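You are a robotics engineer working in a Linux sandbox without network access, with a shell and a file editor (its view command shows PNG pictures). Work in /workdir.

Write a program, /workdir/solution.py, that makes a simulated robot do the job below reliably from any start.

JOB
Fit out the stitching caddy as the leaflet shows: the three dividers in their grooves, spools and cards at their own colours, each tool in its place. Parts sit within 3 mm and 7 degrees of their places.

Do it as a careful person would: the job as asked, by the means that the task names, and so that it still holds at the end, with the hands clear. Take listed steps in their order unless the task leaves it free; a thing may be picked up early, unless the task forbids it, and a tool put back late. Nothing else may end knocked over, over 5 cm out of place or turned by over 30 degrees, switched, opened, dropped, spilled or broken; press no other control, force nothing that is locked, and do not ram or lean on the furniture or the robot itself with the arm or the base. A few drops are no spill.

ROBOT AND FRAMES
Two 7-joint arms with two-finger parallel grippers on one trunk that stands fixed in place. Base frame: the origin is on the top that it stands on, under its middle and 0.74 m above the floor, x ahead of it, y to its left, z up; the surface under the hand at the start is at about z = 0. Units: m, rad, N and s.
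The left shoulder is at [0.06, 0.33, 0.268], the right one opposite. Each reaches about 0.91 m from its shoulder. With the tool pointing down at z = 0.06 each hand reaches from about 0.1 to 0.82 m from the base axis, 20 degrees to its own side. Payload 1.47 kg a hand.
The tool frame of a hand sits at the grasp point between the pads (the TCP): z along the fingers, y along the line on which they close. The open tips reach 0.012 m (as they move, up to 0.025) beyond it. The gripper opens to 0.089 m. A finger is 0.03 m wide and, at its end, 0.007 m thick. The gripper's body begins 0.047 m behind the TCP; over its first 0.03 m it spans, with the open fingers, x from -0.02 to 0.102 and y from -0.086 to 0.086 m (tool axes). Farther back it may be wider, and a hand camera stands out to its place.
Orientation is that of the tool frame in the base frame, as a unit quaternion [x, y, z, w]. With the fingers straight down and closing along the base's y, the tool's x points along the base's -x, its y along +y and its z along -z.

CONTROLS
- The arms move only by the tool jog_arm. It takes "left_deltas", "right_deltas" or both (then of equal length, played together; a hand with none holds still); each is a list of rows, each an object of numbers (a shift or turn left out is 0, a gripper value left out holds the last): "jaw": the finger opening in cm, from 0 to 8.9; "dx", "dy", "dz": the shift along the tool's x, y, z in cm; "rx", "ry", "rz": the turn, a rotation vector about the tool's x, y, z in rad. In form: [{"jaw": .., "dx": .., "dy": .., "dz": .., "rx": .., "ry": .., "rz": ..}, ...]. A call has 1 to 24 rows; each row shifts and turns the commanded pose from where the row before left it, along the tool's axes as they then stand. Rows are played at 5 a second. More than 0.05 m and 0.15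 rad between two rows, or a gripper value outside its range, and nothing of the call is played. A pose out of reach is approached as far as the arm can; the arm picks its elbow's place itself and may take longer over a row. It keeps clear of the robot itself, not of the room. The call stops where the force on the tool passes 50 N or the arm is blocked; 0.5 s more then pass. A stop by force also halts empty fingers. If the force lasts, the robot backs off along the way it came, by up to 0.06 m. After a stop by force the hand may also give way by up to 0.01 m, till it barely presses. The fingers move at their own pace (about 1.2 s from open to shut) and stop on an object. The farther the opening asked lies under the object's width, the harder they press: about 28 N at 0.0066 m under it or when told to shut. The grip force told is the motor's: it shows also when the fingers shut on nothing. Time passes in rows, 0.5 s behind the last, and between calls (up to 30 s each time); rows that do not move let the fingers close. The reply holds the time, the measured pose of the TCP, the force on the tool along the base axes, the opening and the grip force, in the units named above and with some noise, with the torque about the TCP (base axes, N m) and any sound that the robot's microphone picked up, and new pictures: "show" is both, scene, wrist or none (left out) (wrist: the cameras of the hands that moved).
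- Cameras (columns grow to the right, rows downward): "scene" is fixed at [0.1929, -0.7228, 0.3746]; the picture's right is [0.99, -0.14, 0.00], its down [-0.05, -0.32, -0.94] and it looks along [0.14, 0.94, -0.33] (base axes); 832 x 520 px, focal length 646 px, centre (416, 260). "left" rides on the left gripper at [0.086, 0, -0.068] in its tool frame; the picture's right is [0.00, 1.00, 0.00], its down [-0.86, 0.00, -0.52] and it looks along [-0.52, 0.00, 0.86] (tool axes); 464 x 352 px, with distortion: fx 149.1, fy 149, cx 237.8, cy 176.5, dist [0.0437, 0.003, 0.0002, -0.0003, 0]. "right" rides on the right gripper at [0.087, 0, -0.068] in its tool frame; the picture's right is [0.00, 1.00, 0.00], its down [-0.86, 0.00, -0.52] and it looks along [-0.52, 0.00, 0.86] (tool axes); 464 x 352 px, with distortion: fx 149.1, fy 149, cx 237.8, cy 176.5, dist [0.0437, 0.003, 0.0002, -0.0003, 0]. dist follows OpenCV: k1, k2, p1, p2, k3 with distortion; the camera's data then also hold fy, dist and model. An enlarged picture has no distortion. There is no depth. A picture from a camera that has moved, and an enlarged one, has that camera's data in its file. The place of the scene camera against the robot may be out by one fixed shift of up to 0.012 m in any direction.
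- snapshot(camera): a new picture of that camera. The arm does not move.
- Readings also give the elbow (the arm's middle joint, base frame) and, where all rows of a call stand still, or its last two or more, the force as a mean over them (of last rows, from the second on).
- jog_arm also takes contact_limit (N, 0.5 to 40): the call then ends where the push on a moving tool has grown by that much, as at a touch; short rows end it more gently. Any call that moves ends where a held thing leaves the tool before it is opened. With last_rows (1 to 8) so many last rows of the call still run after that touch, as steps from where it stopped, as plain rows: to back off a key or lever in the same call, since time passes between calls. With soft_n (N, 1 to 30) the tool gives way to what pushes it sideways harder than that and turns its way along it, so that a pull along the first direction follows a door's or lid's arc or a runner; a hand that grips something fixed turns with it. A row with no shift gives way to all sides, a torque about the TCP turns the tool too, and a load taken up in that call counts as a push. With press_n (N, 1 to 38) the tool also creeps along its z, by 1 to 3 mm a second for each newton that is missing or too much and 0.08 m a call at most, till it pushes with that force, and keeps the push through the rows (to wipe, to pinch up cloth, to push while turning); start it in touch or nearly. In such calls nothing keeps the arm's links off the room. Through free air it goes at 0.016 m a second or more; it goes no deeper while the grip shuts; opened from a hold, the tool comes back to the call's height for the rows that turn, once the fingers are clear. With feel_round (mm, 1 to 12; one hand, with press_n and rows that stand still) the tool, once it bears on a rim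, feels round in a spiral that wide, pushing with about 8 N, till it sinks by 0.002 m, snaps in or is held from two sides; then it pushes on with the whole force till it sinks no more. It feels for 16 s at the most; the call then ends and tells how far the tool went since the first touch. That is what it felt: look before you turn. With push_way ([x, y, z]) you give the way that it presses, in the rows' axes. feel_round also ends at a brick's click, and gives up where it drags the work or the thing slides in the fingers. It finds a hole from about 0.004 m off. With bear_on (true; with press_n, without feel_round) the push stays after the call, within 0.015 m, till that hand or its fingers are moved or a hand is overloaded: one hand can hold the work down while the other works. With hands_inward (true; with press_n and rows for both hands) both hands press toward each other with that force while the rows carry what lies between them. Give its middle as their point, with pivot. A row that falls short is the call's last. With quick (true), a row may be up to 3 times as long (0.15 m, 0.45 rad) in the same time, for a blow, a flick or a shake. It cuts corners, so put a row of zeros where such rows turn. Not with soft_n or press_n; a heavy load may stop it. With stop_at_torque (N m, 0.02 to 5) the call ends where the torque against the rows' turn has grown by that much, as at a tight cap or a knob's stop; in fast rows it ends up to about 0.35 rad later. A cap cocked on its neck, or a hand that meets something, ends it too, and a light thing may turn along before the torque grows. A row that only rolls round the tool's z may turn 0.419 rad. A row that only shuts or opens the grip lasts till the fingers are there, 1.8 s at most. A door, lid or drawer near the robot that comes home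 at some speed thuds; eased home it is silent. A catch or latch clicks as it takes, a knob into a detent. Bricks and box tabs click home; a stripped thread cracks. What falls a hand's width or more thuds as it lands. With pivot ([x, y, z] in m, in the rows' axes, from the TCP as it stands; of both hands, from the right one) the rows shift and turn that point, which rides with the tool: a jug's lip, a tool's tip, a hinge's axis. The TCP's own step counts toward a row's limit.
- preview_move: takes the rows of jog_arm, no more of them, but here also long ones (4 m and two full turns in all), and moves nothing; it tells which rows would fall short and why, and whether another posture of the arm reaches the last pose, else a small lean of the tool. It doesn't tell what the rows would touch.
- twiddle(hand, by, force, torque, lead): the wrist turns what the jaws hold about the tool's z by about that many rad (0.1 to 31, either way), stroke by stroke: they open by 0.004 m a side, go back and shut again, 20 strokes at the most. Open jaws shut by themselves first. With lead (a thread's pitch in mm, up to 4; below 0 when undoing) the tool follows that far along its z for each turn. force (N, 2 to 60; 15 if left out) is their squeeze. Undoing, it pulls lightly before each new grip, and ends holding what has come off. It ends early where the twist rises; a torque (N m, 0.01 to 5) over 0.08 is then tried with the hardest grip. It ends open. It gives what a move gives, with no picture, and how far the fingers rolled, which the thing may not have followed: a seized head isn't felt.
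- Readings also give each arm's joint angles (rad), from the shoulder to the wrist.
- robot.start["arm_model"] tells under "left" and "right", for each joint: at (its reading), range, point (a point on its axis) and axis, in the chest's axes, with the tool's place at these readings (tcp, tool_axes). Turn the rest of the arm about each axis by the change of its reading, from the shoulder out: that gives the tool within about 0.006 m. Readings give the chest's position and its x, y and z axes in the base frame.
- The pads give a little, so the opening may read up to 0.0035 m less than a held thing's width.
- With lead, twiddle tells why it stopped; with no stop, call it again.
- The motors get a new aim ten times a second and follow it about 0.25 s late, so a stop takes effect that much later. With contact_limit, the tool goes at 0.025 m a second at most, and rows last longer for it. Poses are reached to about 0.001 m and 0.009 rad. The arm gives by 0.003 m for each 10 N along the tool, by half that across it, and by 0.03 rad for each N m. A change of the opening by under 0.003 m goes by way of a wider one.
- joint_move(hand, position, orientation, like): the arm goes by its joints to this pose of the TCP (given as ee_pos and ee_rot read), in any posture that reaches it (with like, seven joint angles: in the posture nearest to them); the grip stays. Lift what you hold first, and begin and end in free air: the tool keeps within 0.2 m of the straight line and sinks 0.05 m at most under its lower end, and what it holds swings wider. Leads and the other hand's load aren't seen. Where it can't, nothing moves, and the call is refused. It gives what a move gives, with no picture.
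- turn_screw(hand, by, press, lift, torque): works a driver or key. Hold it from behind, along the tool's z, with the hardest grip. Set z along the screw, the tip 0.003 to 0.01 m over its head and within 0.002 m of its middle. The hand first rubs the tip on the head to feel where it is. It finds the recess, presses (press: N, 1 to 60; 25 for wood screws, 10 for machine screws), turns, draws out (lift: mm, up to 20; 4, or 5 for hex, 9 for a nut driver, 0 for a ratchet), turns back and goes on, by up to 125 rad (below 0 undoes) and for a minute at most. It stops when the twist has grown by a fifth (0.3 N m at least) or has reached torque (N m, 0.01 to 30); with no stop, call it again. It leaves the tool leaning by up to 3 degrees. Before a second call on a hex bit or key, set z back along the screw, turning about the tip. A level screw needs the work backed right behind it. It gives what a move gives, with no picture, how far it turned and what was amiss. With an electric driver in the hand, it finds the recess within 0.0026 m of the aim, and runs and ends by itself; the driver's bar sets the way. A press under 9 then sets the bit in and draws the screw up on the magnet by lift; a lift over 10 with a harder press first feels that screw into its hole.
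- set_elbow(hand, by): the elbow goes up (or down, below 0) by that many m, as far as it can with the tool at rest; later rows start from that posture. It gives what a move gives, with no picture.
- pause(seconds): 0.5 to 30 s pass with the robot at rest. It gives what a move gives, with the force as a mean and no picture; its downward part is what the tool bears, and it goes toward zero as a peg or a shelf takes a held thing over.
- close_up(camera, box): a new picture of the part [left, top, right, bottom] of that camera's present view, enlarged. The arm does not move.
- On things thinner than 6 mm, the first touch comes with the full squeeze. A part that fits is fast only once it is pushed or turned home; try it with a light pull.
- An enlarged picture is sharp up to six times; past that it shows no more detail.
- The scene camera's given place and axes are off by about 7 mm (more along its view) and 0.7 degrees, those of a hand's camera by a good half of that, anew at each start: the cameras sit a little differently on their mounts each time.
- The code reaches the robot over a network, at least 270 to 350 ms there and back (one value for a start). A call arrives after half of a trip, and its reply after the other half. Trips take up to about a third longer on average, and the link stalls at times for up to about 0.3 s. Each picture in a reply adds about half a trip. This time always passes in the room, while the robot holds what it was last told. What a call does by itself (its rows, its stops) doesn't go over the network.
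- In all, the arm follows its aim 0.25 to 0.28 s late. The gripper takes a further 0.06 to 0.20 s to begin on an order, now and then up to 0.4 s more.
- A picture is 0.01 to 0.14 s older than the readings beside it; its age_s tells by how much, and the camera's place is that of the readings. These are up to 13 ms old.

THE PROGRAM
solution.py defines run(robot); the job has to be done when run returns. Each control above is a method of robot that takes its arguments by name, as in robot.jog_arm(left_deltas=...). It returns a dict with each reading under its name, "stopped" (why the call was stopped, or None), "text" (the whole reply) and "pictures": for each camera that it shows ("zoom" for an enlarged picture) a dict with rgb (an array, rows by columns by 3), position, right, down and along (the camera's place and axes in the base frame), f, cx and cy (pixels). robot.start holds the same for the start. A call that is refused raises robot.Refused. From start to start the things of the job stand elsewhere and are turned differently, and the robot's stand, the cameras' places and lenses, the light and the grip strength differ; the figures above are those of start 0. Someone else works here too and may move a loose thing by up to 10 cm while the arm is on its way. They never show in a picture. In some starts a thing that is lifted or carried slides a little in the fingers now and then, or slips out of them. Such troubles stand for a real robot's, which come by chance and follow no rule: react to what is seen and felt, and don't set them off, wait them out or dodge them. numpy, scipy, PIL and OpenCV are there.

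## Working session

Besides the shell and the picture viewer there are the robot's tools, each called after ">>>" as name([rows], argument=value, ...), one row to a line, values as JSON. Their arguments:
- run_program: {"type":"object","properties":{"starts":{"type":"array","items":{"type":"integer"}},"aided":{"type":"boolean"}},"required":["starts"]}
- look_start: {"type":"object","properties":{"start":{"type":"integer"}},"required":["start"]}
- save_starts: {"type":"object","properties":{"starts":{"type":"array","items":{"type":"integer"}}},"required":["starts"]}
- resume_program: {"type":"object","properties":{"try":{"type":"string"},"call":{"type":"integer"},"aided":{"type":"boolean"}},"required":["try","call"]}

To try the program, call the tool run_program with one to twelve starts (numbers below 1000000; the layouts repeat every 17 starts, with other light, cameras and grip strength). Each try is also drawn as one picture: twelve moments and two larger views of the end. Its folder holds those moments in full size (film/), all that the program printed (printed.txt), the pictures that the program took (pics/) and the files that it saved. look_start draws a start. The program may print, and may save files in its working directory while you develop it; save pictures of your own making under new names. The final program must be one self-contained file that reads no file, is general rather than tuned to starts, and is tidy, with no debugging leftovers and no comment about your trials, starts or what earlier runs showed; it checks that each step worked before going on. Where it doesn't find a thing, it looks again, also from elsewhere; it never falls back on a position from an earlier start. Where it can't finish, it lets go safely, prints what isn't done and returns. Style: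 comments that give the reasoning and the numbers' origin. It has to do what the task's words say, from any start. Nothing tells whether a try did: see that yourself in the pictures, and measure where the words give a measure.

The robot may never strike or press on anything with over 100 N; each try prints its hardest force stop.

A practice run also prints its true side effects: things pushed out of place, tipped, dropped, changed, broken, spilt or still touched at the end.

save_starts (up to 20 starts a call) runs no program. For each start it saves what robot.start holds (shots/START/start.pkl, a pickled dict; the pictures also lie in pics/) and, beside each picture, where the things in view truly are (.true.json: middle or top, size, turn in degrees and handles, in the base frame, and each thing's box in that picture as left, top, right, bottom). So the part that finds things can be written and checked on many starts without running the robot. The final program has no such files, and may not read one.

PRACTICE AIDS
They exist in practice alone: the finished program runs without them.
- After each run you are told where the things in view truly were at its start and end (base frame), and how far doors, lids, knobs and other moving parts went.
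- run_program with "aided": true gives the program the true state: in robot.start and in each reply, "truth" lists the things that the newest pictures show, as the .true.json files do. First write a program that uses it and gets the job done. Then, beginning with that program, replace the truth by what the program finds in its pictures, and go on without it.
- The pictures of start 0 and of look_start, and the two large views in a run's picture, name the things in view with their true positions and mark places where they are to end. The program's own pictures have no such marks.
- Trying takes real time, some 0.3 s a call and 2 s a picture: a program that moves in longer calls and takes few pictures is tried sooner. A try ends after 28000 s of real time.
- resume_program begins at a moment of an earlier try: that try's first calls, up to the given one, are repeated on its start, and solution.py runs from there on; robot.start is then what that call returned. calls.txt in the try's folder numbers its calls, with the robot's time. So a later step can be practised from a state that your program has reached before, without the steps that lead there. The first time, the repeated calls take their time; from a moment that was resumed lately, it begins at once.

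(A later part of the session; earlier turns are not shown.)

```bash
cd /workdir; cat src/00*.py 2>/dev/null; cat src/10_geometry.py src/20_shape.py src/30_things.py
```

```text
import collections
import functools
import itertools
import math
import operator

import cv2
import numpy as np
from scipy.ndimage import maximum_filter, minimum_filter, white_tophat
from scipy.optimize import least_squares
from scipy.spatial import ConvexHull, cKDTree
from scipy.spatial.transform import Rotation

MM = 1e-3
UP = np.array([0.0, 0.0, 1.0])


# ---------------------------------------------------------------------------
# Poses are 4 x 4 matrices, in metres.
# ---------------------------------------------------------------------------

def pose(position=(0, 0, 0), axes=None):
    matrix = np.eye(4)
    matrix[:3, 3] = position
    if axes is not None:
        matrix[:3, :3] = axes
    return matrix


def turn(vector):
    return Rotation.from_rotvec(vector).as_matrix()


def upright(x, y, yaw=0.0, z=0.0):
    return pose((x, y, z), turn(UP * yaw))


def nudge(six):
    """The pose of a shift (first three numbers) and a rotation vector."""
    return pose(six[:3], turn(six[3:]))


def shifted(where, shift):
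    return pose(shift) @ where


def tilt_of(matrix):
    """How far a pose's z is from straight up."""
    return math.acos(np.clip(matrix[2, 2], -1, 1))


def inverse(matrix):
    return pose(-matrix[:3, :3].T @ matrix[:3, 3], matrix[:3, :3].T)


def carry(matrix, points):
    return np.asarray(points) @ matrix[:3, :3].T + matrix[:3, 3]


def rotation_of(matrix):
    return Rotation.from_matrix(matrix[:3, :3]).as_rotvec()


def yaw_of(matrix):
    return math.atan2(matrix[1, 0], matrix[0, 0])


def unit(vector):
    vector = np.asarray(vector, float)
    return vector / (np.linalg.norm(vector, axis=-1, keepdims=True) + 1e-12)


def batches(items, size):
    return [items[k:k + size] for k in range(0, len(items), size)]


def wrap(angle):
    return (angle + math.pi) % (2 * math.pi) - math.pi


# ---------------------------------------------------------------------------
# Shapes. One description of a thing serves for its edges in a picture, for
# what it hides, and for keeping the hand clear of it.
# ---------------------------------------------------------------------------

class Shape:
    """A union of prisms and turned bodies. Sizes are given in mm."""

    EDGE_STEP = 2.0       # mm between the points that are tried on an edge
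    MAX_FACES = 14        # a twelve-sided drum with its two lids

    def __init__(self):
        self.planes = np.zeros((0, self.MAX_FACES, 4))   # convex pieces
        self.colours = []                                # one name a piece
        self.balls = np.zeros((0, 4))                    # and a ball round it
        self.hulls = []                                  # and its corners
        self.edge_rows = np.zeros((0, 13))   # point, tangent, two normals, always shown
        self.cones = []

    def piece(self, corners, colour):
        corners = np.asarray(corners, float) * MM
        faces = ConvexHull(corners).equations
        faces = faces[np.unique(faces.round(5) + 0.0, axis=0, return_index=True)[1]]
        padded = np.resize(faces, (self.MAX_FACES, 4))
        self.planes = np.concatenate([self.planes, padded[None]])
        self.colours.append(colour)
        middle = (corners.min(0) + corners.max(0)) / 2
        self.balls = np.vstack([self.balls, [*middle, np.linalg.norm(corners - middle, axis=1).max()]])
        self.hulls.append(corners)
        return self

    def add_edge(self, points, tangents, normal_a, normal_b, marked):
        columns = [np.asarray(points) * MM, tangents, normal_a, normal_b]
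        rows = np.hstack([np.broadcast_to(c, (len(points), 3)) for c in columns]
                         + [np.full((len(points), 1), float(marked))])
        self.edge_rows = np.vstack([self.edge_rows, rows])

    def line(self, a, b, normal_a, normal_b, marked=True):
        a, b = np.array(a, float), np.array(b, float)
        # A short edge, as at a board's end, may be all that tells one direction: it gets more points.
        length = np.linalg.norm(b - a)
        count = round(max(length / self.EDGE_STEP, min(length * 1.2, 7)) + 0.013)
        share = (np.arange(count)[:, None] + 0.5) / count
        self.add_edge(a + share * (b - a), unit(b - a), normal_a, normal_b, marked)

    def box(self, xs, ys, zs, colour, edges=True):
        spans = [sorted(xs), sorted(ys), sorted(zs)]
        self.piece(list(itertools.product(*spans)), colour)
        if edges:
            axes = np.eye(3)
            for along in range(3):
                u, v = (along + 1) % 3, (along + 2) % 3
                for i, j in itertools.product((0, 1), repeat=2):
                    foot = axes[u] * spans[u][i] + axes[v] * spans[v][j]
                    self.line(foot + axes[along] * spans[along][0], foot + axes[along] * spans[along][1],
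                              axes[u] * (2 * i - 1), axes[v] * (2 * j - 1))
        return self

    def outline(self, corners, thickness):
        """The edges of a board in the x-z plane, with its wood on the left of the way round."""
        sides = list(zip(corners, corners[1:] + corners[:1]))
        normals = [unit([b[1] - a[1], 0, a[0] - b[0]]) for a, b in sides]
        half = thickness / 2
        for k, (a, b) in enumerate(sides):
            for sign in (-1, 1):
                self.line((a[0], sign * half, a[1]), (b[0], sign * half, b[1]), normals[k], (0, sign, 0))
            if normals[k] @ normals[k - 1] < 0.8:
                self.line((a[0], -half, a[1]), (a[0], half, a[1]), normals[k], normals[k - 1])
        return self

    def slab(self, corners, thickness, colour):
        """A convex piece of such a board."""
        return self.piece([(x, s * thickness / 2, z) for x, z in corners for s in (-1, 1)], colour)

    def bundle(self, corners, low, high, colour):
        """A soft upright body with this section (anticlockwise): only its contour shows."""
        self.piece([(x, y, z) for x, y in corners for z in (low, high)], colour)
        sides = list(zip(corners, corners[1:] + corners[:1]))
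        normals = [unit([b[1] - a[1], a[0] - b[0], 0]) for a, b in sides]
        for k, (a, b) in enumerate(sides):
            self.line((*a, low), (*a, high), normals[k], normals[k - 1], marked=False)
            self.line((*a, low), (*b, low), normals[k], -UP, marked=False)
            self.line((*a, high), (*b, high), normals[k], UP, marked=False)
        return self

    def lathe(self, x, y, profile, bore=0.0):
        """A turned body: (radius, height, colour of the stretch below) from the foot up."""
        centre = np.array([x, y, 0.0])

        def circle(radius, height, angles):
            return centre + np.stack([radius * np.cos(angles), radius * np.sin(angles),
                                      np.full(len(angles), float(height))], 1)

        twelve = np.arange(13) * math.pi / 6
        for (r0, z0, _), (r1, z1, colour) in zip(profile, profile[1:]):
            if z1 > z0 and bore:
                for k in range(12):
                    self.piece(np.vstack([circle(r, z, twelve[k:k + 2]) for r, z in
                                          ((r0, z0), (r1, z1), (bore * 1.04, z0), (bore * 1.04, z1))]), colour)
            elif z1 > z0:
                self.piece(np.vstack([circle(r0, z0, twelve[:12]), circle(r1, z1, twelve[:12])]), colour)
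        foot, head = profile[0], profile[-1]
        path = [(bore, foot[1], foot[2])] + list(profile) + [(bore, head[1], head[2])]
        if bore:
            path.append((bore, foot[1], head[2]))
        normals = [unit([b[1] - a[1], a[0] - b[0]]) for a, b in zip(path, path[1:])]
        for k in range(1, len(path) - 1):
            radius, height, colour = path[k]
            count = max(12, round(2 * math.pi * radius / self.EDGE_STEP + 0.013))
            angles = np.arange(count) * 2 * math.pi / count
            outward = np.stack([np.cos(angles), np.sin(angles), np.zeros(count)], 1)
            below, above = (outward * n[0] + UP * n[1] for n in normals[k - 1:k + 1])
            marked = normals[k - 1] @ normals[k] < 0.65 or colour != path[k + 1][2]
            self.add_edge(circle(radius, height, angles), np.cross(UP, outward), below, above, marked)
        self.cones += [(centre * MM, a[0] * MM, a[1] * MM, b[0] * MM, b[1] * MM)
                       for a, b in zip(profile, profile[1:]) if b[1] - a[1] > 1.0]
        return self

    def all_edges(self, eye):
        """Edge points, their tangents, and which of them face an eye (all in the shape's frame)."""
        rows = self.edge_rows
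        sight = unit(eye - rows[:, :3])
        a, b = (sight * rows[:, 6:9]).sum(1), (sight * rows[:, 9:12]).sum(1)
        shown = np.where(rows[:, 12] > 0, np.maximum(a, b) > 0, a * b < 0)
        points, tangents, shown = [rows[:, :3]], [rows[:, 3:6]], [shown]
        for centre, r0, z0, r1, z1 in self.cones:
            # The sight grazes a cone where its normal stands square to the sight.
            offset = eye - centre
            cosine = (r0 + (offset[2] - z0) * (r1 - r0) / (z1 - z0)) / (math.hypot(*offset[:2]) + 1e-9)
            count = max(1, round((z1 - z0) / MM / self.EDGE_STEP * 1.5 + 0.013))
            share = (np.arange(count)[:, None] + 0.5) / count
            for sign in (-1, 1):
                angle = math.atan2(offset[1], offset[0]) + sign * math.acos(np.clip(cosine, -1, 1))
                outward = np.array([math.cos(angle), math.sin(angle), 0])
                low, high = centre + outward * r0 + UP * z0, centre + outward * r1 + UP * z1
                points.append(low + share * (high - low))
                tangents.append(np.tile(unit(high - low), (count, 1)))
                shown.append(np.full(count, abs(cosine) < 0.95))
        return np.vstack(points), np.vstack(tangents), np.concatenate(shown)

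    def entry(self, eye, points):
        """Where the sight from an eye to each point first enters the shape (1 is at the
        point, infinity is never), and through which piece."""
        sights = (points - eye).astype(np.float32)
        # Only a sight that meets the ball round a piece can meet the piece.
        to_balls = (self.balls[:, :3] - eye).astype(np.float32)
        nearest = unit(sights).astype(np.float32) @ to_balls.T
        rays, pieces = np.nonzero((to_balls ** 2).sum(1) - nearest ** 2 < self.balls[:, 3] ** 2)
        heights = (self.planes[..., :3] @ eye + self.planes[..., 3])[pieces]
        rates = np.einsum("nfk,nk->nf", self.planes[pieces, :, :3], sights[rays])
        cross = -heights / np.where(np.abs(rates) < 1e-9, 1e-9, rates)
        enter = np.where(rates <= -1e-9, cross, 0).max(1)
        met = enter < np.where(rates > -1e-9, cross, np.inf).min(1)
        table = np.full(nearest.shape, np.inf, np.float32)
        table[rays[met], pieces[met]] = enter[met]
        return table.min(1), table.argmin(1)

    def distance(self, points):
        """How far points are outside the shape; near a corner it tells a little too little."""
        planes = self.planes.astype(np.float32)
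        heights = planes[..., :3].reshape(-1, 3) @ points.T.astype(np.float32) + planes[..., 3].reshape(-1, 1)
        return heights.reshape(len(planes), self.MAX_FACES, -1).max(1).min(0)

    def surface(self):
        """Points all over the outside, their normals and their colours, found by casting rays."""
        chance = np.random.default_rng(0)
        low, high = self.corners.min(0), self.corners.max(0)
        points, pieces = [], []
        for eye in unit(chance.normal(size=(60, 3))):
            aims = chance.uniform(low, high, (150, 3))
            share, piece = self.entry(eye, aims)
            met = np.isfinite(share)
            points.append(eye + (aims[met] - eye) * share[met, None])
            pieces.append(piece[met])
        points, pieces = np.vstack(points), np.concatenate(pieces)
        planes = self.planes[pieces]
        face = (np.einsum("nfk,nk->nf", planes[..., :3], points) + planes[..., 3]).argmax(1)
        order = chance.permutation(len(points))
        return points[order], planes[order, face[order], :3], np.array(self.colours)[pieces[order]]

    def swatches(self):
        """For each colour: a few points that bear it, with their normals, and as many points
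        4 mm outside, with the ways out to them. A small mark gets more than its share."""
        points, normals, colours = self.surface
        names, counts = np.unique(colours, return_counts=True)
        shares = np.sqrt(counts) / np.sqrt(counts).sum()
        around = np.random.default_rng(0).uniform(points.min(0) - 0.015, points.max(0) + 0.015, (4000, 3))
        gap, nearest = cKDTree(points).query(around)
        ways = unit(around - points[nearest])
        halo = points[nearest] + ways * 0.004
        hull = ConvexHull(self.corners).equations
        outside = (gap > 0.008) & ((halo @ hull[:, :3].T + hull[:, 3]).max(1) > 0.001)
        result = {}
        for name, share in zip(names, shares):
            count = round(share * (90 + 20 * len(names)))
            on = np.flatnonzero(colours == name)[:count]
            off = np.flatnonzero((colours[nearest] == name) & outside)[:count]
            result[name] = [rows.astype(np.float32) for rows in (points[on], normals[on], halo[off], ways[off])]
        return result

    def cloud(self):
        """Points on the edges and faces, to keep the hand clear of."""
        return np.vstack([self.edge_rows[:, :3], self.surface[0][:3000 if self.size > 0.4 else 400]])

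    def corners(self):
        return np.vstack(self.hulls)

    def middle(self):
        return (self.corners.min(0) + self.corners.max(0)) / 2

    def size(self):
        return np.ptp(self.corners, axis=0).max()


class Body:
    """Something with a pose that pictures can tell: a thing, or a camera on its mount."""

    def __init__(self, shape=None, where=None):
        self.shape = shape
        self.pose = where


# ---------------------------------------------------------------------------
# The kit, in mm, as measured in enlarged pictures. Each part has its origin in
# the middle of its foot and z up; a flat part lies in its x-z plane. The caddy
# has x along its length, from the spools to the cards.
# ---------------------------------------------------------------------------

FLOOR = 8.0           # top of the caddy's felt
RIM = 35.8            # top of its walls
ROW = 36.0            # the two rows of places lie this far to either side
GROOVE = 38.0         # the short dividers stand this far from the middle
PEGS = {"blue": (-59, -ROW), "green": (-95, -ROW), "yellow": (-59, ROW), "red": (-95, ROW)}
SLOTS = {"teal": (95, -ROW), "orange": (59, -ROW), "purple": (95, ROW), "pink": (59, ROW)}
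RING, CUP, POST = (0, -ROW), (-17, ROW), (18, ROW)
SIDES = (-1, 1)


def caddy_shape():
    shape = Shape()
    long, wide, long_in, wide_in = 119.65, 74.65, 113.2, 68.2
    shape.box((-long_in, long_in), (-wide_in, wide_in), (0, FLOOR), "felt", edges=False)
    for s in SIDES:
        shape.box((-long, long), (s * wide_in, s * wide), (0, RIM), "walnut", edges=False)
        shape.box((s * long_in, s * long), (-wide, wide), (0, RIM), "walnut", edges=False)
        for x, y, z, out in ((long, wide, RIM, s), (long_in, wide_in, RIM, -s), (long_in, wide_in, FLOOR, -s)):
            shape.line((-x, s * y, z), (x, s * y, z), UP, (0, out, 0))
            shape.line((s * x, -y, z), (s * x, y, z), UP, (out, 0, 0))
        for k in SIDES:
            shape.box((s * long_in, s * (long_in - 4)), (k * 3.5, k * 7.45), (FLOOR, RIM), "walnut")
            for x in (-GROOVE, GROOVE):
                shape.box((x + k * 3.5, x + k * 7.45), (s * wide_in, s * (wide_in - 4)), (FLOOR, RIM), "walnut")
    for colour, (x, y) in PEGS.items():
        shape.lathe(x, y, [(11.9, FLOOR, colour), (11.9, FLOOR + 0.2, colour)])
        shape.lathe(x, y, [(3.1, FLOOR, colour), (3.1, 30.25, colour), (2.15, 32, colour)])
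    for colour, (x, y) in SLOTS.items():
        top = 16.6
        for s in SIDES:
            shape.box((x + s * 1.6, x + s * 5.85), (y - 21.9, y + 21.9), (FLOOR, top), colour, edges=False)
            shape.box((x - 5.85, x + 5.85), (y + s * 17.8, y + s * 21.9), (FLOOR, top), colour, edges=False)
            for dx, dy, z, out in ((5.85, 21.9, FLOOR, s), (5.85, 21.9, top, s), (1.6, 17.8, top, -s)):
                shape.line((x + s * dx, y - dy, z), (x + s * dx, y + dy, z), UP, (out, 0, 0))
                shape.line((x - dx, y + s * dy, z), (x + dx, y + s * dy, z), UP, (0, out, 0))
    shape.lathe(*RING, [(23.25, FLOOR, "oak"), (23.25, 15.2, "oak")], bore=19.7)
    shape.lathe(*CUP, [(13.3, FLOOR, "oak"), (13.3, 21.2, "oak")], bore=9.55)
    shape.lathe(*POST, [(r, z, "oak") for r, z in ((9.4, FLOOR), (9.4, 28), (6.1, 28), (6.1, 38.2), (5, 40.2))])
    return shape


def spool_shape(colour):
    return Shape().lathe(0, 0, [(14, 0, "beech"), (14.9, 0.9, "beech"), (14.9, 3, "beech"), (13.5, 4.9, "beech"),
                                (13.5, 34.9, colour), (14.9, 36.8, "beech"), (14.9, 38.9, "beech"),
                                (14, 39.8, "oak")], bore=4.1)


def pincushion_shape():
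    return Shape().lathe(0, 0, [(17.5, 0, "oak"), (18.9, 1.4, "oak"), (18.9, 28, "oak"), (17.85, 29.4, "oak"),
                                (19.2, 35.6, "velvet"), (15.7, 43.5, "velvet"), (13.2, 45.8, "velvet"),
                                (3, 48, "velvet")])


def needle_case_shape():
    return Shape().lathe(0, 0, [(8.0, 0, "enamel"), (8.87, 1.5, "enamel"), (8.87, 46, "enamel"), (8.87, 49, "brass"),
                                (8.87, 62, "enamel"), (6.9, 65, "enamel"), (2, 67, "enamel")])


def thimble_shape():
    return Shape().lathe(0, 0, [(r, z, "steel") for r, z in ((9.7, 0), (9.7, 1.8), (8.95, 2.5), (7.63, 19), (5.7, 21.6))])


def mirrored(half):
    """A whole outline from its right half, which runs from the foot to the top."""
    return half + [(-x, z) for x, z in reversed(half)]


def card_shape(colour):
    floss = [(7.6, -3.8), (12.9, -2.6), (13.8, -0.8), (13.8, 0.8), (12.9, 2.6), (7.6, 3.8)]
    shape = Shape().bundle(mirrored(floss), 12.9, 33.1, colour)
    for tab in ([(15.5, 0), (17, 1.5), (17, 11.1), (13, 12.1)], [(13, 34), (17, 35), (17, 44.5), (15.5, 46)]):
        shape.slab(mirrored(tab), 2.1, "white").outline(mirrored(tab), 2.1)
    return shape


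def short_divider_shape():
    shape = Shape().outline([(-67.3, 0), (67.3, 0), (67.3, 28), (5.35, 28), (3.6, 26.25), (3.6, 13.7),
                             (-3.6, 13.7), (-3.6, 26.25), (-5.35, 28), (-67.3, 28)], 5.9)
    for xs, zs in (((-67.3, 67.3), (0, 13.7)), ((-67.3, -3.6), (13.7, 28)), ((3.6, 67.3), (13.7, 28))):
        shape.box(xs, (-2.95, 2.95), zs, "oak", edges=False)
    return shape


def handle_divider_shape():
    shape = Shape()
    shape.outline(mirrored([(34.5, 0), (34.5, 14.4), (41.5, 14.4), (41.5, 0), (112.4, 0), (112.4, 28), (62, 28),
                            (43, 69), (40.7, 72.8), (34.6, 75.5)]), 5.9)
    shape.outline(mirrored([(23, 61.4), (28, 56.9), (28, 48.4), (23, 43.9)]), 5.9)
    for half in ([(34.5, 0), (34.5, 14.4)], [(112.4, 14.4), (112.4, 28)], [(62, 28), (54.6, 43.9)],
                 [(46.5, 61.4), (40.7, 72.8), (34.6, 75.5)]):
        shape.slab(mirrored(half), 5.9, "oak")
    for s in SIDES:
        shape.slab([(s * 28, 43.9), (s * 54.6, 43.9), (s * 46.5, 61.4), (s * 28, 61.4)], 5.9, "oak")
        shape.box((s * 41.5, s * 112.4), (-2.95, 2.95), (0, 14.4), "oak", edges=False)
    return shape


def rack_shape(length, width, height, colour):
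    return Shape().box((-length / 2, length / 2), (-width / 2, width / 2), (0, height), colour)


def leaflet_shape():
    """A board that leans back on its stand, from the middle of its foot. It is cut into strips, so
    that its height is known from place to place."""
    shape, half, back, top = Shape().box((0, 193), (-210, 210), (0, 1), "paper", edges=False), 210, 141, 265
    for a, b in itertools.pairwise(np.linspace(0, 1, 13)):
        shape.piece([(k * back, s * half, z) for k in (a, b) for s in SIDES for z in (-1, k * top)], "paper")
    corners = [(0, -half, 0), (0, half, 0), (back, half, top), (back, -half, top)]
    for a, b in itertools.pairwise(corners + corners[:1]):
        shape.line(a, b, unit((-top, 0, back)), UP)
    return shape


class Thing(Body):
    """key is the colour to look for; after a turn by period about its z it looks the same (0: round)."""

    def __init__(self, name, shape, key, period):
        super().__init__(shape)
        self.name, self.key, self.period = name, key, period
        self.lost = True      # then its pose, if it has one, is only where it was last seen
        self.placed = None, None

    @property
    def middle(self):
        return carry(self.pose, self.shape.middle)

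    @property
    def cloud(self):
        if self.placed[0] is not self.pose:
            self.placed = self.pose, carry(self.pose, self.shape.cloud)
        return self.placed[1]

    def tipped(self, angle):
        return pose(axes=turn([angle, 0, 0] if self.period else [0, angle, 0]))


class Part(Thing):
    """place: x, y, z and turn of its seat in the caddy. entry: height of the rim that its foot
    meets first, and play: how far it may be off there along its x and y. The pads take it at the
    height hold, where it is width wide."""

    def __init__(self, name, shape, key, period, place, entry, play, hold, width):
        super().__init__(name, shape, key, period)
        x, y, z, yaw = place
        self.seat = upright(x * MM, y * MM, yaw, z * MM)
        self.entry, self.hold, self.width = (entry - z) * MM, hold * MM, width * MM
        self.play = np.array(play) * MM
        self.reversible = name.endswith(("spool", "card"))    # both its ends are alike
        self.seated = False
        self.home = None      # where it stood at the start
        self.misses = 0       # how often in a row the fingers have failed to take it
        # How far it may be off in a slot or on a peg.
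        self.snug = MM * np.array([1, 1, 1, 2 / shape.size, 2 / shape.size, (period > 0) / shape.size])

    @property
    def alike(self):
        """The turns that leave it as it is."""
        count = 2 if self.period else 24
        turns = [upright(0, 0, 2 * math.pi * k / count) for k in range(count)]
        upended = pose(2 * self.shape.middle, turn([0, math.pi, 0]))
        return turns + [spin @ upended for spin in turns if self.reversible]


def parts_in_order():
    """The leaflet's steps: short dividers, spools, cards, tools, and the handle divider last."""
    flat, across = math.pi, math.pi / 2
    parts = [Part("short divider", short_divider_shape(), "oak", flat,
                  (s * GROOVE, 0, FLOOR, across), RIM, (0.9, 0.55), 22, 5.9) for s in SIDES]
    # The pads stay above the caddy's walls on a spool, and above the floss on a card.
    parts += [Part(f"{colour} spool", spool_shape(colour), colour, 0,
                   (*xy, FLOOR, 0), 32, (1.1, 1.1), 37, 29.8) for colour, xy in PEGS.items()]
    parts += [Part(f"{colour} card", card_shape(colour), colour, flat,
                   (*xy, FLOOR, across), 16.6, (1.5, 0.55), 44, 2.1) for colour, xy in SLOTS.items()]
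    return parts + [
        Part("thimble", thimble_shape(), "steel", 0, (*POST, 28, 0), 40.2, (1.5, 1.5), 13, 17.6),
        Part("needle case", needle_case_shape(), "enamel", 0, (*CUP, FLOOR, 0), 21.2, (0.8, 0.8), 54, 17.7),
        Part("pincushion", pincushion_shape(), "velvet", 0, (*RING, FLOOR, 0), 15.2, (0.8, 0.8), 28, 38),
        Part("handle divider", handle_divider_shape(), "oak", flat, (0, 0, FLOOR, 0), RIM, (0.8, 0.55), 64, 5.9)]
```

```bash
cd /workdir; cat src/35_gripper.py src/40_views.py src/50_search.py
```

```text
# ---------------------------------------------------------------------------
# The gripper, in mm along the tool's axes: the sizes that are given, and what
# each hand's camera shows of its own fingers and of the other hand.
# ---------------------------------------------------------------------------

WIDE_OPEN = 0.089
# Where a hand's camera is said to sit. The camera's place in a picture is steadier
# than the reading of the tool's pose, so the tool's pose is taken from it.
CAMERA_SEAT = pose((0.0865, 0, -0.068), np.array([[0, 1, 0], [-0.8556, 0, -0.5176], [-0.5176, 0, 0.8556]]).T)


def tip_depth(opening):
    """How far the fingertips reach beyond the TCP: the fingers swing on 55 mm links."""
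    return (math.sqrt(55 ** 2 - (opening / MM / 2 - 9) ** 2) - 29.9) * MM


@functools.cache
def gripper_shape(opening_mm, whole=True):
    """The whole hand, or only what its own camera sees of it."""
    shape = Shape()
    pad, tip = opening_mm / 2, tip_depth(opening_mm * MM) / MM
    for s in SIDES:
        shape.box((-15, 15), (s * pad, s * (pad + 7)), (tip - 40, tip), "black")
        shape.box((-9, 9), (s * (pad + 7), s * (pad + 13)), (tip - 40, tip - 11), "black", edges=False)
        link = [(pad + 2, tip - 38), (pad + 18, tip - 38), (55 + opening_mm * 0.42, -42), (pad * 0.5, -55)]
        shape.piece([(x, s * y, z) for x in (-13, 13) for y, z in link], "black")
    shape.box((-27, 27), (-55, 55), (-80, -47), "white", edges=False)
    if whole:
        shape.box((-58, 50), (-55, 55), (-260, -80), "white", edges=False)
        shape.box((27, 104), (-18, 18), (-110, -62), "black", edges=False)
    return shape


# ---------------------------------------------------------------------------
# Pictures, and fitting the edges of a shape to them.
# ---------------------------------------------------------------------------

# The tones of the colours (see View.tone), less that of the table in the same camera.
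COLOURS = {
    "table": (0, 0, 0), "felt": (0.17, -0.20, -0.11), "walnut": (0.38, -0.29, -0.91),
    "oak": (0.33, -0.42, -0.30), "beech": (0.31, -0.36, -0.13), "birch": (0.22, -0.28, 0.03),
    "pine": (0.34, -0.46, -0.16), "red": (0.95, -0.05, -1.0), "yellow": (0.29, -0.85, -0.50),
    "green": (-0.17, -0.48, -0.95), "blue": (-0.14, 0.29, -0.90), "teal": (-0.48, -0.10, -0.82),
    "orange": (0.70, -0.66, -0.65), "purple": (0.38, 0.33, -0.75), "pink": (0.64, 0.09, -0.40),
    "velvet": (0.88, -0.05, -0.59), "enamel": (-0.42, 0.0, -0.82), "brass": (0.2, -0.5, -0.5),
    "steel": (0.105, -0.068, -0.1), "white": (0.14, -0.11, -0.03), "paper": (0.14, -0.135, 0.08),
}


class View:
    """An enlarged picture (these have no distortion), with the fingers as they stood in it."""

    # Brightness and two colour differences: an edge may show in any of them.
    CHANNELS = np.array([[0.33, 0.34, 0.33], [1, -1, 0], [0.5, 0.5, -1]], np.float32)

    def __init__(self, picture, camera, fingers=None):
        left, _, right = np.linalg.svd(np.stack([picture[k] for k in ("right", "down", "along")], 1))
        self.told = pose(picture["position"], left @ right)
        self.camera = camera
        self.fingers = fingers
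        self.focal = picture["f"]
        self.centre = np.array([picture["cx"], picture["cy"]]) - 0.5   # told from the pixel's corner
        self.rgb = np.asarray(picture["rgb"])
        self.size = np.array(self.rgb.shape[1::-1])
        self.maps = {}

    @property
    def pose(self):
        return self.told @ self.camera.pose

    def channels(self):
        return cv2.GaussianBlur(self.rgb.astype(np.float32), (0, 0), 0.7) @ self.CHANNELS.T

    def tone(self):
        """log(red / green), log(blue / green) and log(brightness); the 8 calms the grain in the dark."""
        logs = np.log(cv2.GaussianBlur(self.rgb.astype(np.float32), (0, 0), 1.0) + 8)
        return logs @ np.array([[1, -1, 0], [0, -1, 1], [1 / 3] * 3], np.float32).T

    def depth(self):
        """How far the sight through each pixel is free: not at all where the hand's own fingers are."""
        mask = np.ones(self.rgb.shape[:2], np.float32)
        for corners in self.fingers.shape.hulls:
            pixels = self.project(carry(self.fingers.pose, corners))[0]
            cv2.fillConvexPoly(mask, cv2.convexHull(pixels.round().astype(np.int32)), 0)
        return 10 * cv2.erode(mask, np.ones((5, 5), np.uint8))

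    def explained(self):
        """From 0 to 1: how far a pixel shows nothing new."""
        return self.likeness("table")

    def likeness(self, colour):
        """From 0 to 1: how like that colour each pixel is."""
        red, blue, light = cv2.split(self.tone - self.camera.table)
        mean_red, mean_blue, mean_light = COLOURS[colour]
        strength, hue = math.hypot(mean_red, mean_blue), math.atan2(mean_blue, mean_red)
        # Shade and sheen change how strong a colour looks by a quarter, but hardly its hue.
        along = (red * math.cos(hue) + blue * math.sin(hue) - strength) / (0.018 + 0.22 * strength)
        across = (blue * math.cos(hue) - red * math.sin(hue)) / (0.018 + 0.06 * strength)
        off = along ** 2 + across ** 2 + ((light - mean_light) / 0.4) ** 2
        return 1 / (1 + (off / 4) ** 2)

    def evidence(self, colour):
        """From 0 to 255: how far each pixel shows something new of that colour."""
        if colour not in self.maps:
            self.maps[colour] = (255 * self.likeness(colour) * (1 - self.explained)).astype(np.uint8)
        return self.maps[colour]

    def expect(self, things):
        """Allow for known things: for what they hide, and for their colours, which parts share."""
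        rows, columns = np.mgrid[1:self.size[1]:3, 1:self.size[0]:3]
        rays, eye = self.rays(np.column_stack([columns.ravel(), rows.ravel()])), self.pose[:3, 3]
        depth, colours = np.full(len(rays), 10, np.float32), np.full(len(rays), "table", object)
        for thing in things:
            into = inverse(thing.pose)
            near = np.flatnonzero(np.linalg.norm(np.cross(unit(rays), thing.middle - eye), axis=1) < 0.7 * thing.shape.size)
            share, piece = thing.shape.entry(carry(into, eye), carry(into, eye + rays[near]))
            met = share < depth[near]
            depth[near[met]], colours[near[met]] = share[met], np.array(thing.shape.colours)[piece[met]]

        def spread(values):
            coarse = cv2.dilate(values.reshape(rows.shape).astype(np.float32), np.ones((3, 3), np.uint8))
            return cv2.resize(coarse, tuple(self.size), interpolation=cv2.INTER_NEAREST)

        self.depth, self.maps = np.minimum(self.depth, spread(depth) + 0.003), {}
        # Their colours are only partly discounted: a card may lie on its own holder.
        for colour in set(colours):
            self.explained = np.maximum(self.explained, 0.65 * self.likeness(colour) * spread(colours == colour))

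    def sample(self, to_camera, points, colour):
        """For points of a body in each of these poses: the evidence of a colour there, and which are in sight."""
        lens = np.array([[self.focal, 0, self.centre[0], 0], [0, self.focal, self.centre[1], 0], [0, 0, 1, 0]])
        rows = (lens @ to_camera).astype(np.float32).swapaxes(0, 1)
        u, v, depth = rows @ np.vstack([points.T, np.ones(len(points))]).astype(np.float32)
        at = u / np.maximum(depth, 0.01), v / np.maximum(depth, 0.01)
        seen = (depth > 0.01) & (depth < cv2.remap(self.depth, *at, cv2.INTER_NEAREST))
        return cv2.remap(self.evidence(colour), *at, cv2.INTER_NEAREST) * np.float32(1 / 255), seen

    def rays(self, pixels):
        return np.column_stack([(pixels - self.centre) / self.focal, np.ones(len(pixels))]) @ self.pose[:3, :3].T

    def pixels(self, local):
        """The pixels of points in the camera's frame, and which of them are in the picture."""
        depth = np.maximum(local[..., 2:], 0.01)
        pixels = local[..., :2] / depth * self.focal + self.centre
        within = (pixels > 3) & (pixels < self.size - 4)
        return pixels, (local[..., 2] > 0.01) & within[..., 0] & within[..., 1]

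    def project(self, points):
        return self.pixels(carry(inverse(self.pose), points))

    def at(self, values, points):
        """What a map of the picture holds where these points show; 0 outside it."""
        pixels, inside = self.project(points)
        columns, rows = np.moveaxis(pixels * inside[..., None], -1, 0).astype(int)
        return values[rows, columns] * inside

    def hidden(self, points, bodies):
        """Which points lie behind the fingers or behind one of these bodies."""
        eye = self.pose[:3, 3]
        short_of_point = 1 - 0.6 * MM / np.linalg.norm(points - eye, axis=1)
        result = np.zeros(len(points), bool)
        for body in list(bodies) + ([self.fingers] if self.fingers else []):
            into = inverse(body.pose)
            result |= body.shape.entry(carry(into, eye), carry(into, points))[0] < short_of_point
        return result

    def in_shade(self, points):
        """Which points lie between nearly shut pads, where it is too dark to see an edge."""
        _, half_gap, tip = np.abs(self.fingers.shape.corners[3])
        x, y, z = carry(inverse(self.fingers.pose), points).T
        return (half_gap < 0.004) & (np.abs(x + 0.002) < 0.016) & (np.abs(y) < 0.006) & (z < tip + 0.003)

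    def nearest_edges(self, pixels, normals, reach):
        """How far along each normal the best edge lies, in pixels, and its strength."""
        steps = np.arange(-reach - 1.5, reach + 1.51, 0.5)
        along = normals[:, ::-1] * (-1, 1)
        profile = 0
        for offset in (-1.5, 0, 1.5):
            at = (pixels[:, None] + normals[:, None] * steps[:, None] + along[:, None] * offset).astype(np.float32)
            profile = profile + cv2.remap(self.channels, at[..., 0], at[..., 1], cv2.INTER_LINEAR,
                                          borderMode=cv2.BORDER_REPLICATE) / 3
        slope = np.linalg.norm(profile[:, 2:] - profile[:, :-2], axis=2)
        before, middle, after, steps = slope[:, :-2], slope[:, 1:-1], slope[:, 2:], steps[2:-2]
        merit = np.where((middle >= after) & (middle > before), middle * np.exp(-0.72 * (steps / reach) ** 2), 0)
        best = merit.argmax(1)
        a, b, c = (m[np.arange(len(best)), best] for m in (before, middle, after))
        return steps[best] + 0.25 * (a - c) / np.minimum(a - 2 * b + c, -1e-6), b * (merit.max(1) > 0)


def edge_terms(view, body, others, reach):
    """For each edge point in sight: the miss in pixels, a weight, and how the miss changes
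    with the poses of the body and of the camera."""
    to_camera = inverse(view.pose) @ body.pose
    points, tangents, shown = body.shape.all_edges(inverse(to_camera)[:3, 3])
    local = carry(to_camera, points)
    pixels, inside = view.pixels(local)
    keep = np.flatnonzero(shown & inside)
    placed = carry(body.pose, points[keep])
    keep = keep[~view.hidden(placed, {body, *others}) & ~view.in_shade(placed)]
    if not len(keep):
        return np.zeros(0), np.zeros(0), np.zeros((0, 6)), np.zeros((0, 6))
    points, local, pixels = points[keep], local[keep], pixels[keep]
    along = unit(view.pixels(local + tangents[keep] @ to_camera[:3, :3].T * 1e-4)[0] - pixels)
    normals = along[:, ::-1] * (-1, 1)
    miss, strength = view.nearest_edges(pixels, normals, max(1.5, reach * view.focal / np.median(local[:, 2])))
    depth = local[:, 2:]
    rate = np.hstack([normals, -(normals * local[:, :2]).sum(1, keepdims=True) / depth]) * view.focal / depth
    own = rate @ to_camera[:3, :3]
    # Grain alone makes slopes of up to some 4 grey levels a pixel; 20 is a plain edge.
    weight = np.where(strength > 4, np.minimum(strength / 20, 1), 0)
    return miss, weight, np.hstack([own, np.cross(points, own)]), -np.hstack([rate, np.cross(local, rate)])


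def fit(views, bodies, doubts, reaches, others=()):
    """Move bodies and cameras till the edges of the bodies lie on those in the pictures.

    doubts gives, for all that may move, how far it may be off: three shifts and three
    turns in its own axes. reaches (mm) tell how far to look for an edge, round by round.
    Returns the share of the edge points in sight that have met their edge, each counted by
    how much of the pose hangs on it."""
    if not views:
        return 0.0
    movers = list(doubts)
    stiffness = 1 / np.maximum(np.concatenate([doubts[m] for m in movers]), 1e-7) ** 2
    total = np.zeros(len(stiffness))
    for reach in reaches:
        misses, weights, rates, scales = [], [], [], []
        for view, body in itertools.product(views, bodies):
            miss, weight, by_body, by_camera = edge_terms(view, body, [*bodies, *others], reach * MM)
            misses.append(miss)
            weights.append(weight)
            scales.append(np.linalg.norm(by_body[:, :3], axis=1))
            rates.append(np.hstack([by_body * (m is body) + by_camera * (m is view.camera) for m in movers]))
        miss, weight, rate = np.concatenate(misses), np.concatenate(weights), np.vstack(rates)
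        if np.count_nonzero(weight) < 8:
            return 0.0
        step = np.zeros(len(total))
        for _ in range(10):
            left = miss - rate @ step
            # While the reach is long, a point that is far from its edge still has a say.
            spread = max(0.3, 1.5 * np.median(np.abs(left[weight > 0])), 1.2 * (reach - reaches[-1]))
            # Neighbouring points err alike, so each counts as if it were good to 3 spreads.
            trust = weight / (1 + (left / spread) ** 2) / (3 * spread) ** 2
            step = np.linalg.solve((rate.T * trust) @ rate + np.diag(stiffness),
                                   (rate.T * trust) @ miss - stiffness * total)
        total += step
        for mover, six in zip(movers, step.reshape(-1, 6)):
            mover.pose = mover.pose @ nudge(six)
    met = (weight > 0) & (np.abs(miss - rate @ step) < np.maximum(1.2, 0.25 * MM * np.concatenate(scales)))
    leverage = (rate * np.linalg.solve(rate.T @ rate + np.diag(stiffness), rate.T).T).sum(1)
    return float(np.average(met, weights=leverage + leverage.mean() / 2))


# ---------------------------------------------------------------------------
# Finding a thing by its colours: many poses are tried at once.
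# ---------------------------------------------------------------------------

GOOD_FIT = 0.78       # of a thing in its true pose some 0.9 of the edges fit, in a false one under 0.6

Finding = collections.namedtuple("Finding", "merit share pose")
merit_of, share_of = operator.attrgetter("merit"), operator.attrgetter("share")


def table_tone(views):
    """The tone of the pale blue table: the commonest one near where it usually lies."""
    tones = np.vstack([view.tone[::6, ::6].reshape(-1, 3) for view in views])
    tones = tones[(np.hypot(tones[:, 0] + 0.09, tones[:, 1] - 0.04) < 0.13) & (tones[:, 2] > 4.6)]
    crowd = cKDTree(tones[::8, :2]).query_ball_point(tones[::40, :2], 0.015, return_length=True)
    near = np.linalg.norm(tones[:, :2] - tones[::40][crowd.argmax(), :2], axis=1) < 0.02
    return np.median(tones[near], 0)


def colour_score(views, shape, poses, doubt=0.3):
    """For each pose, from 0 to 1: how far the shape's colours are where it would be, and
    are not just outside it. doubt is how many blank views count against all of them."""
    total, weight = np.zeros(len(poses)), np.full(len(poses), doubt)
    for view in views:
        to_camera = inverse(view.pose) @ poses
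        centres = to_camera[:, :3, :3] @ shape.middle + to_camera[:, :3, 3]
        margin = shape.size / 2 * view.focal / np.maximum(centres[:, 2:], 0.05)
        near = (np.abs(view.pixels(centres)[0] - view.size / 2) < view.size / 2 + margin).all(1)
        if not near.any():
            continue
        to_camera = to_camera[near]
        sight = np.einsum("nij,ni->nj", to_camera[:, :3, :3], -unit(centres[near])).astype(np.float32)

        def sample(points, weights, colour):
            evidence, seen = view.sample(to_camera, points, colour)
            return np.array([(weights * seen * evidence).sum(1), (weights * seen).sum(1), weights.sum(1)])

        on = off = 0
        for colour, (points, normals, halo, ways) in shape.swatches.items():
            on = on + sample(points, np.maximum(sight @ normals.T, 0), colour)
            if len(halo):
                off = off + sample(halo, np.abs(sight @ ways.T) < 0.35, colour)
        share = on[1] / (on[2] + 1e-6)
        # The leaflets and the arms have the tone of steel. Their borders must score nothing.
        spill = (off[0] * (2 if "steel" in shape.swatches else 1) + 0.1) / (off[1] + 1)
        total[near] += share * (on[0] / (on[1] + 1e-6) - spill)
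        weight[near] += share
    return total / weight


def jostle(shape, start, spread, count, chance):
    """Poses strewn round a start. spread: shifts along the shape's axes, turns about its middle."""
    steps = chance.normal(size=(count, 6)) * spread
    moves = np.tile(np.eye(4), (count, 1, 1))
    moves[:, :3, :3] = turn(steps[:, 3:])
    moves[:, :3, 3] = shape.middle + steps[:, :3] - moves[:, :3, :3] @ shape.middle
    return start @ moves


def polish(views, shape, start, spread, chance):
    """The pose near a start at which the colours fit best."""
    for k in range(4):
        poses = jostle(shape, start, np.multiply(spread, 0.55 ** k), 40 * np.count_nonzero(spread), chance)
        poses[0] = start
        start = poses[colour_score(views, shape, poses, doubt=0.05).argmax()]
    return start


def doubts_of(thing, where, shift):
    """How far a thing may be off this pose. One that stands on the table can only slide and turn."""
    angle = 2 * shift / thing.shape.size
    free = tilt_of(where) > 1e-3 or abs(where[2, 3]) > 1e-4
    return np.array([shift, shift, shift * free, angle * free, angle * free, angle * (thing.period > 0)])


def lock_on(views, thing, doubt, others=(), tries=4):
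    """Fit a thing's edges from its present pose; where few of them fit, try again from other
    poses near by. Returns the share of edges that fit."""
    chance = np.random.default_rng(0)
    start, best = thing.pose, (-1.0, thing.pose)
    first_reach = min(max(doubt[:3]) / MM, 5.0, thing.shape.size / MM / 10)
    for k in range(tries):
        if k:
            guess = jostle(thing.shape, start, np.multiply(doubt, 0.5 * (k > 1)), 1, chance)[0]
            thing.pose = polish(views, thing.shape, guess, doubt, chance)
        share = fit(views, [thing], {thing: doubt}, np.geomspace(max(first_reach, 1), 0.7, 6), others)
        best = max(best, (share, thing.pose), key=lambda entry: entry[0])
        if share > GOOD_FIT:
            break
        thing.pose = start
    share, thing.pose = best
    return share


def edges_met(views, thing, others):
    """The plain share of a thing's edges that the pictures show just where it is thought to be."""
    return fit(views, [thing], {thing: np.zeros(6)}, [0.7], others)


def assess(views, thing, start, doubt, others, tries=1):
    """What the pictures make of the guess that a thing has this pose."""
    trial = Body(thing.shape, start)
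    near = [view for view in views if view.project(carry(start, thing.shape.corners))[1].any()]
    share = lock_on(near, trial, doubt, others, tries)
    if carry(trial.pose, thing.shape.corners)[:, 2].min() < -0.004:    # sunk into the table
        share = 0.0
    return Finding(share * colour_score(views, thing.shape, trial.pose[None])[0], share, trial.pose)


def grid_step(thing):
    return max(thing.shape.size / 25, 0.004)


def likeliest(views, thing, poses, others, count):
    """Of many rough poses, the few that suit the colours best; then their edges have to fit as well."""
    shape, chance, found = thing.shape, np.random.default_rng(0), []
    if not len(poses):
        return found
    scores = np.concatenate([colour_score(views, shape, some) for some in batches(poses, 3000)])
    middles = poses[:, :3, :3] @ shape.middle + poses[:, :3, 3]
    while len(found) < count and scores.max() > 0.07:
        best = scores.argmax()
        agreement = (poses[:, :3, :3] * poses[best, :3, :3]).sum(1)
        alike = (agreement[:, 2] > 0.9) & ((np.abs(agreement[:, 1]) > 0.9) | (thing.period == 0))
        scores[alike & (np.linalg.norm(middles - middles[best], axis=1) < min(shape.size / 2, 0.03))] = 0
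        doubt = doubts_of(thing, poses[best], grid_step(thing))
        found.append(assess(views, thing, polish(views, shape, poses[best], doubt, chance), doubt, others))
    return found


def yaws_for(thing, period):
    """Turns about the vertical, in steps that move a thing's ends by 12 mm at most."""
    count = max(1, round(period / min(0.35, 0.025 / thing.shape.size)))
    return turn(np.outer(np.arange(count) * period / count, UP))


def standing_poses(views, thing, allowed):
    """Rough poses of a thing that stands on the table: each patch of its key colour, at every turn."""
    key, cell, spots = thing.shape.swatches[thing.key][0].mean(0), grid_step(thing), []
    for view in views:
        rows, columns = np.nonzero((view.evidence(thing.key)[::3, ::3] > 150) & (view.depth[::3, ::3] > 0))
        rays, eye = view.rays(np.column_stack([columns, rows]) * 3.0), view.pose[:3, 3]
        rays = rays[rays[:, 2] < -0.3]
        spots.append(eye + rays * (key[2] - eye[2]) / rays[:, 2:])
    spots = np.unique(np.round(np.vstack(spots)[:, :2] / cell), axis=0) * cell
    turned = np.array([pose(-axes @ key * (1, 1, 0), axes) for axes in yaws_for(thing, thing.period)])
    poses = np.tile(turned, (np.count_nonzero(allowed(spots)), 1, 1, 1))
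    poses[..., :2, 3] += spots[allowed(spots), None]
    return poses.reshape(-1, 4, 4)


class Relief:
    """How high things stand over each 2 mm square of the table."""

    CELL, COUNT = 0.002, 1400

    def __init__(self, things, margin=0.0):
        heights = np.zeros((self.COUNT, self.COUNT), np.float32)
        hulls = [carry(thing.pose, hull) for thing in things for hull in thing.shape.hulls]
        for hull in sorted(hulls, key=lambda hull: hull[:, 2].max()):
            cv2.fillConvexPoly(heights, cv2.convexHull(self.cells(hull) + self.COUNT // 2), hull[:, 2].max())
        self.heights = cv2.dilate(heights, np.ones((2 * round(margin / self.CELL) + 1,) * 2, np.uint8)).ravel()

    def cells(self, points):
        return np.round(points[..., :2] / self.CELL).astype(np.int32)

    def index(self, points):
        return self.cells(points) @ np.array([1, self.COUNT], np.int32)

    def at(self, index):
        return self.heights.take(index + (self.COUNT + 1) * (self.COUNT // 2), mode="clip")


def fallen_poses(views, part, allowed, relief):
    """Rough poses of a part that has come to rest anyhow, on the table or on other things."""
    shape, cell = part.shape, grid_step(part)
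    # Over which spots does something of its key colour show, from all sides?
    grid = np.moveaxis(np.mgrid[-0.1:0.7:cell, -0.9:0.9:cell], 0, -1)
    chosen = allowed(grid.reshape(-1, 2)).reshape(grid.shape[:2])
    spots = grid[chosen]
    columns, heights = np.tile(np.eye(4), (len(spots), 1, 1)), np.outer(np.arange(0.004, 0.07, 0.008), UP)
    columns[:, :2, 3] = spots
    votes, count = 0, 0.7
    for view in views:
        samples = [view.sample(inverse(view.pose) @ some, heights, part.key) for some in batches(columns, 30000)]
        evidence, seen = map(np.vstack, zip(*samples))
        votes, count = votes + evidence * seen, count + seen
    # A patch that is much wider than the part is something else.
    chart = np.zeros(chosen.shape)
    chart[chosen] = (votes / count).max(1)
    votes = white_tophat(chart, round(1.5 * shape.size / cell) + 3)[chosen]
    spots = spots[[k for k in np.argsort(-votes)[:250] if votes[k] > 0.15]]
    # There it is lowered, at every turn and tilt, till it touches. It can rest only
    # where no tilt near by lets its middle sink lower.
    rolls = np.arange(7 if part.reversible else 13) * math.pi / 12
    pitches = np.arange(-4, 5) * min(0.26, 0.016 / shape.size) if part.period else [0]
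    tilts = np.array([[turn([0, pitch, 0]) @ turn([roll, 0, 0]) for roll in rolls] for pitch in pitches])
    turns = yaws_for(part, 2 * math.pi)[:, None, None] @ tilts
    key = shape.swatches[part.key][0].mean(0)
    probes = (shape.cloud[::len(shape.cloud) // 110] - key) @ turns.swapaxes(-1, -2)
    offsets, hang, poses = relief.index(probes), probes[..., 2].astype(np.float32), [np.zeros((0, 4, 4))]
    for spot in spots:
        height = (relief.at(relief.index(spot) + offsets) - hang).max(-1)
        level = height + (turns @ (shape.middle - key))[..., 2]
        rests = (level <= minimum_filter(level, (1, 3, 3), mode="nearest")) & (height < 0.08)
        found = np.tile(np.eye(4), (np.count_nonzero(rests), 1, 1))
        found[:, :3, :3] = turns[rests]
        found[:, :3, 3] = (*spot, 0) + np.outer(height[rests], UP) - turns[rests] @ key
        poses.append(found)
    return np.vstack(poses)
```

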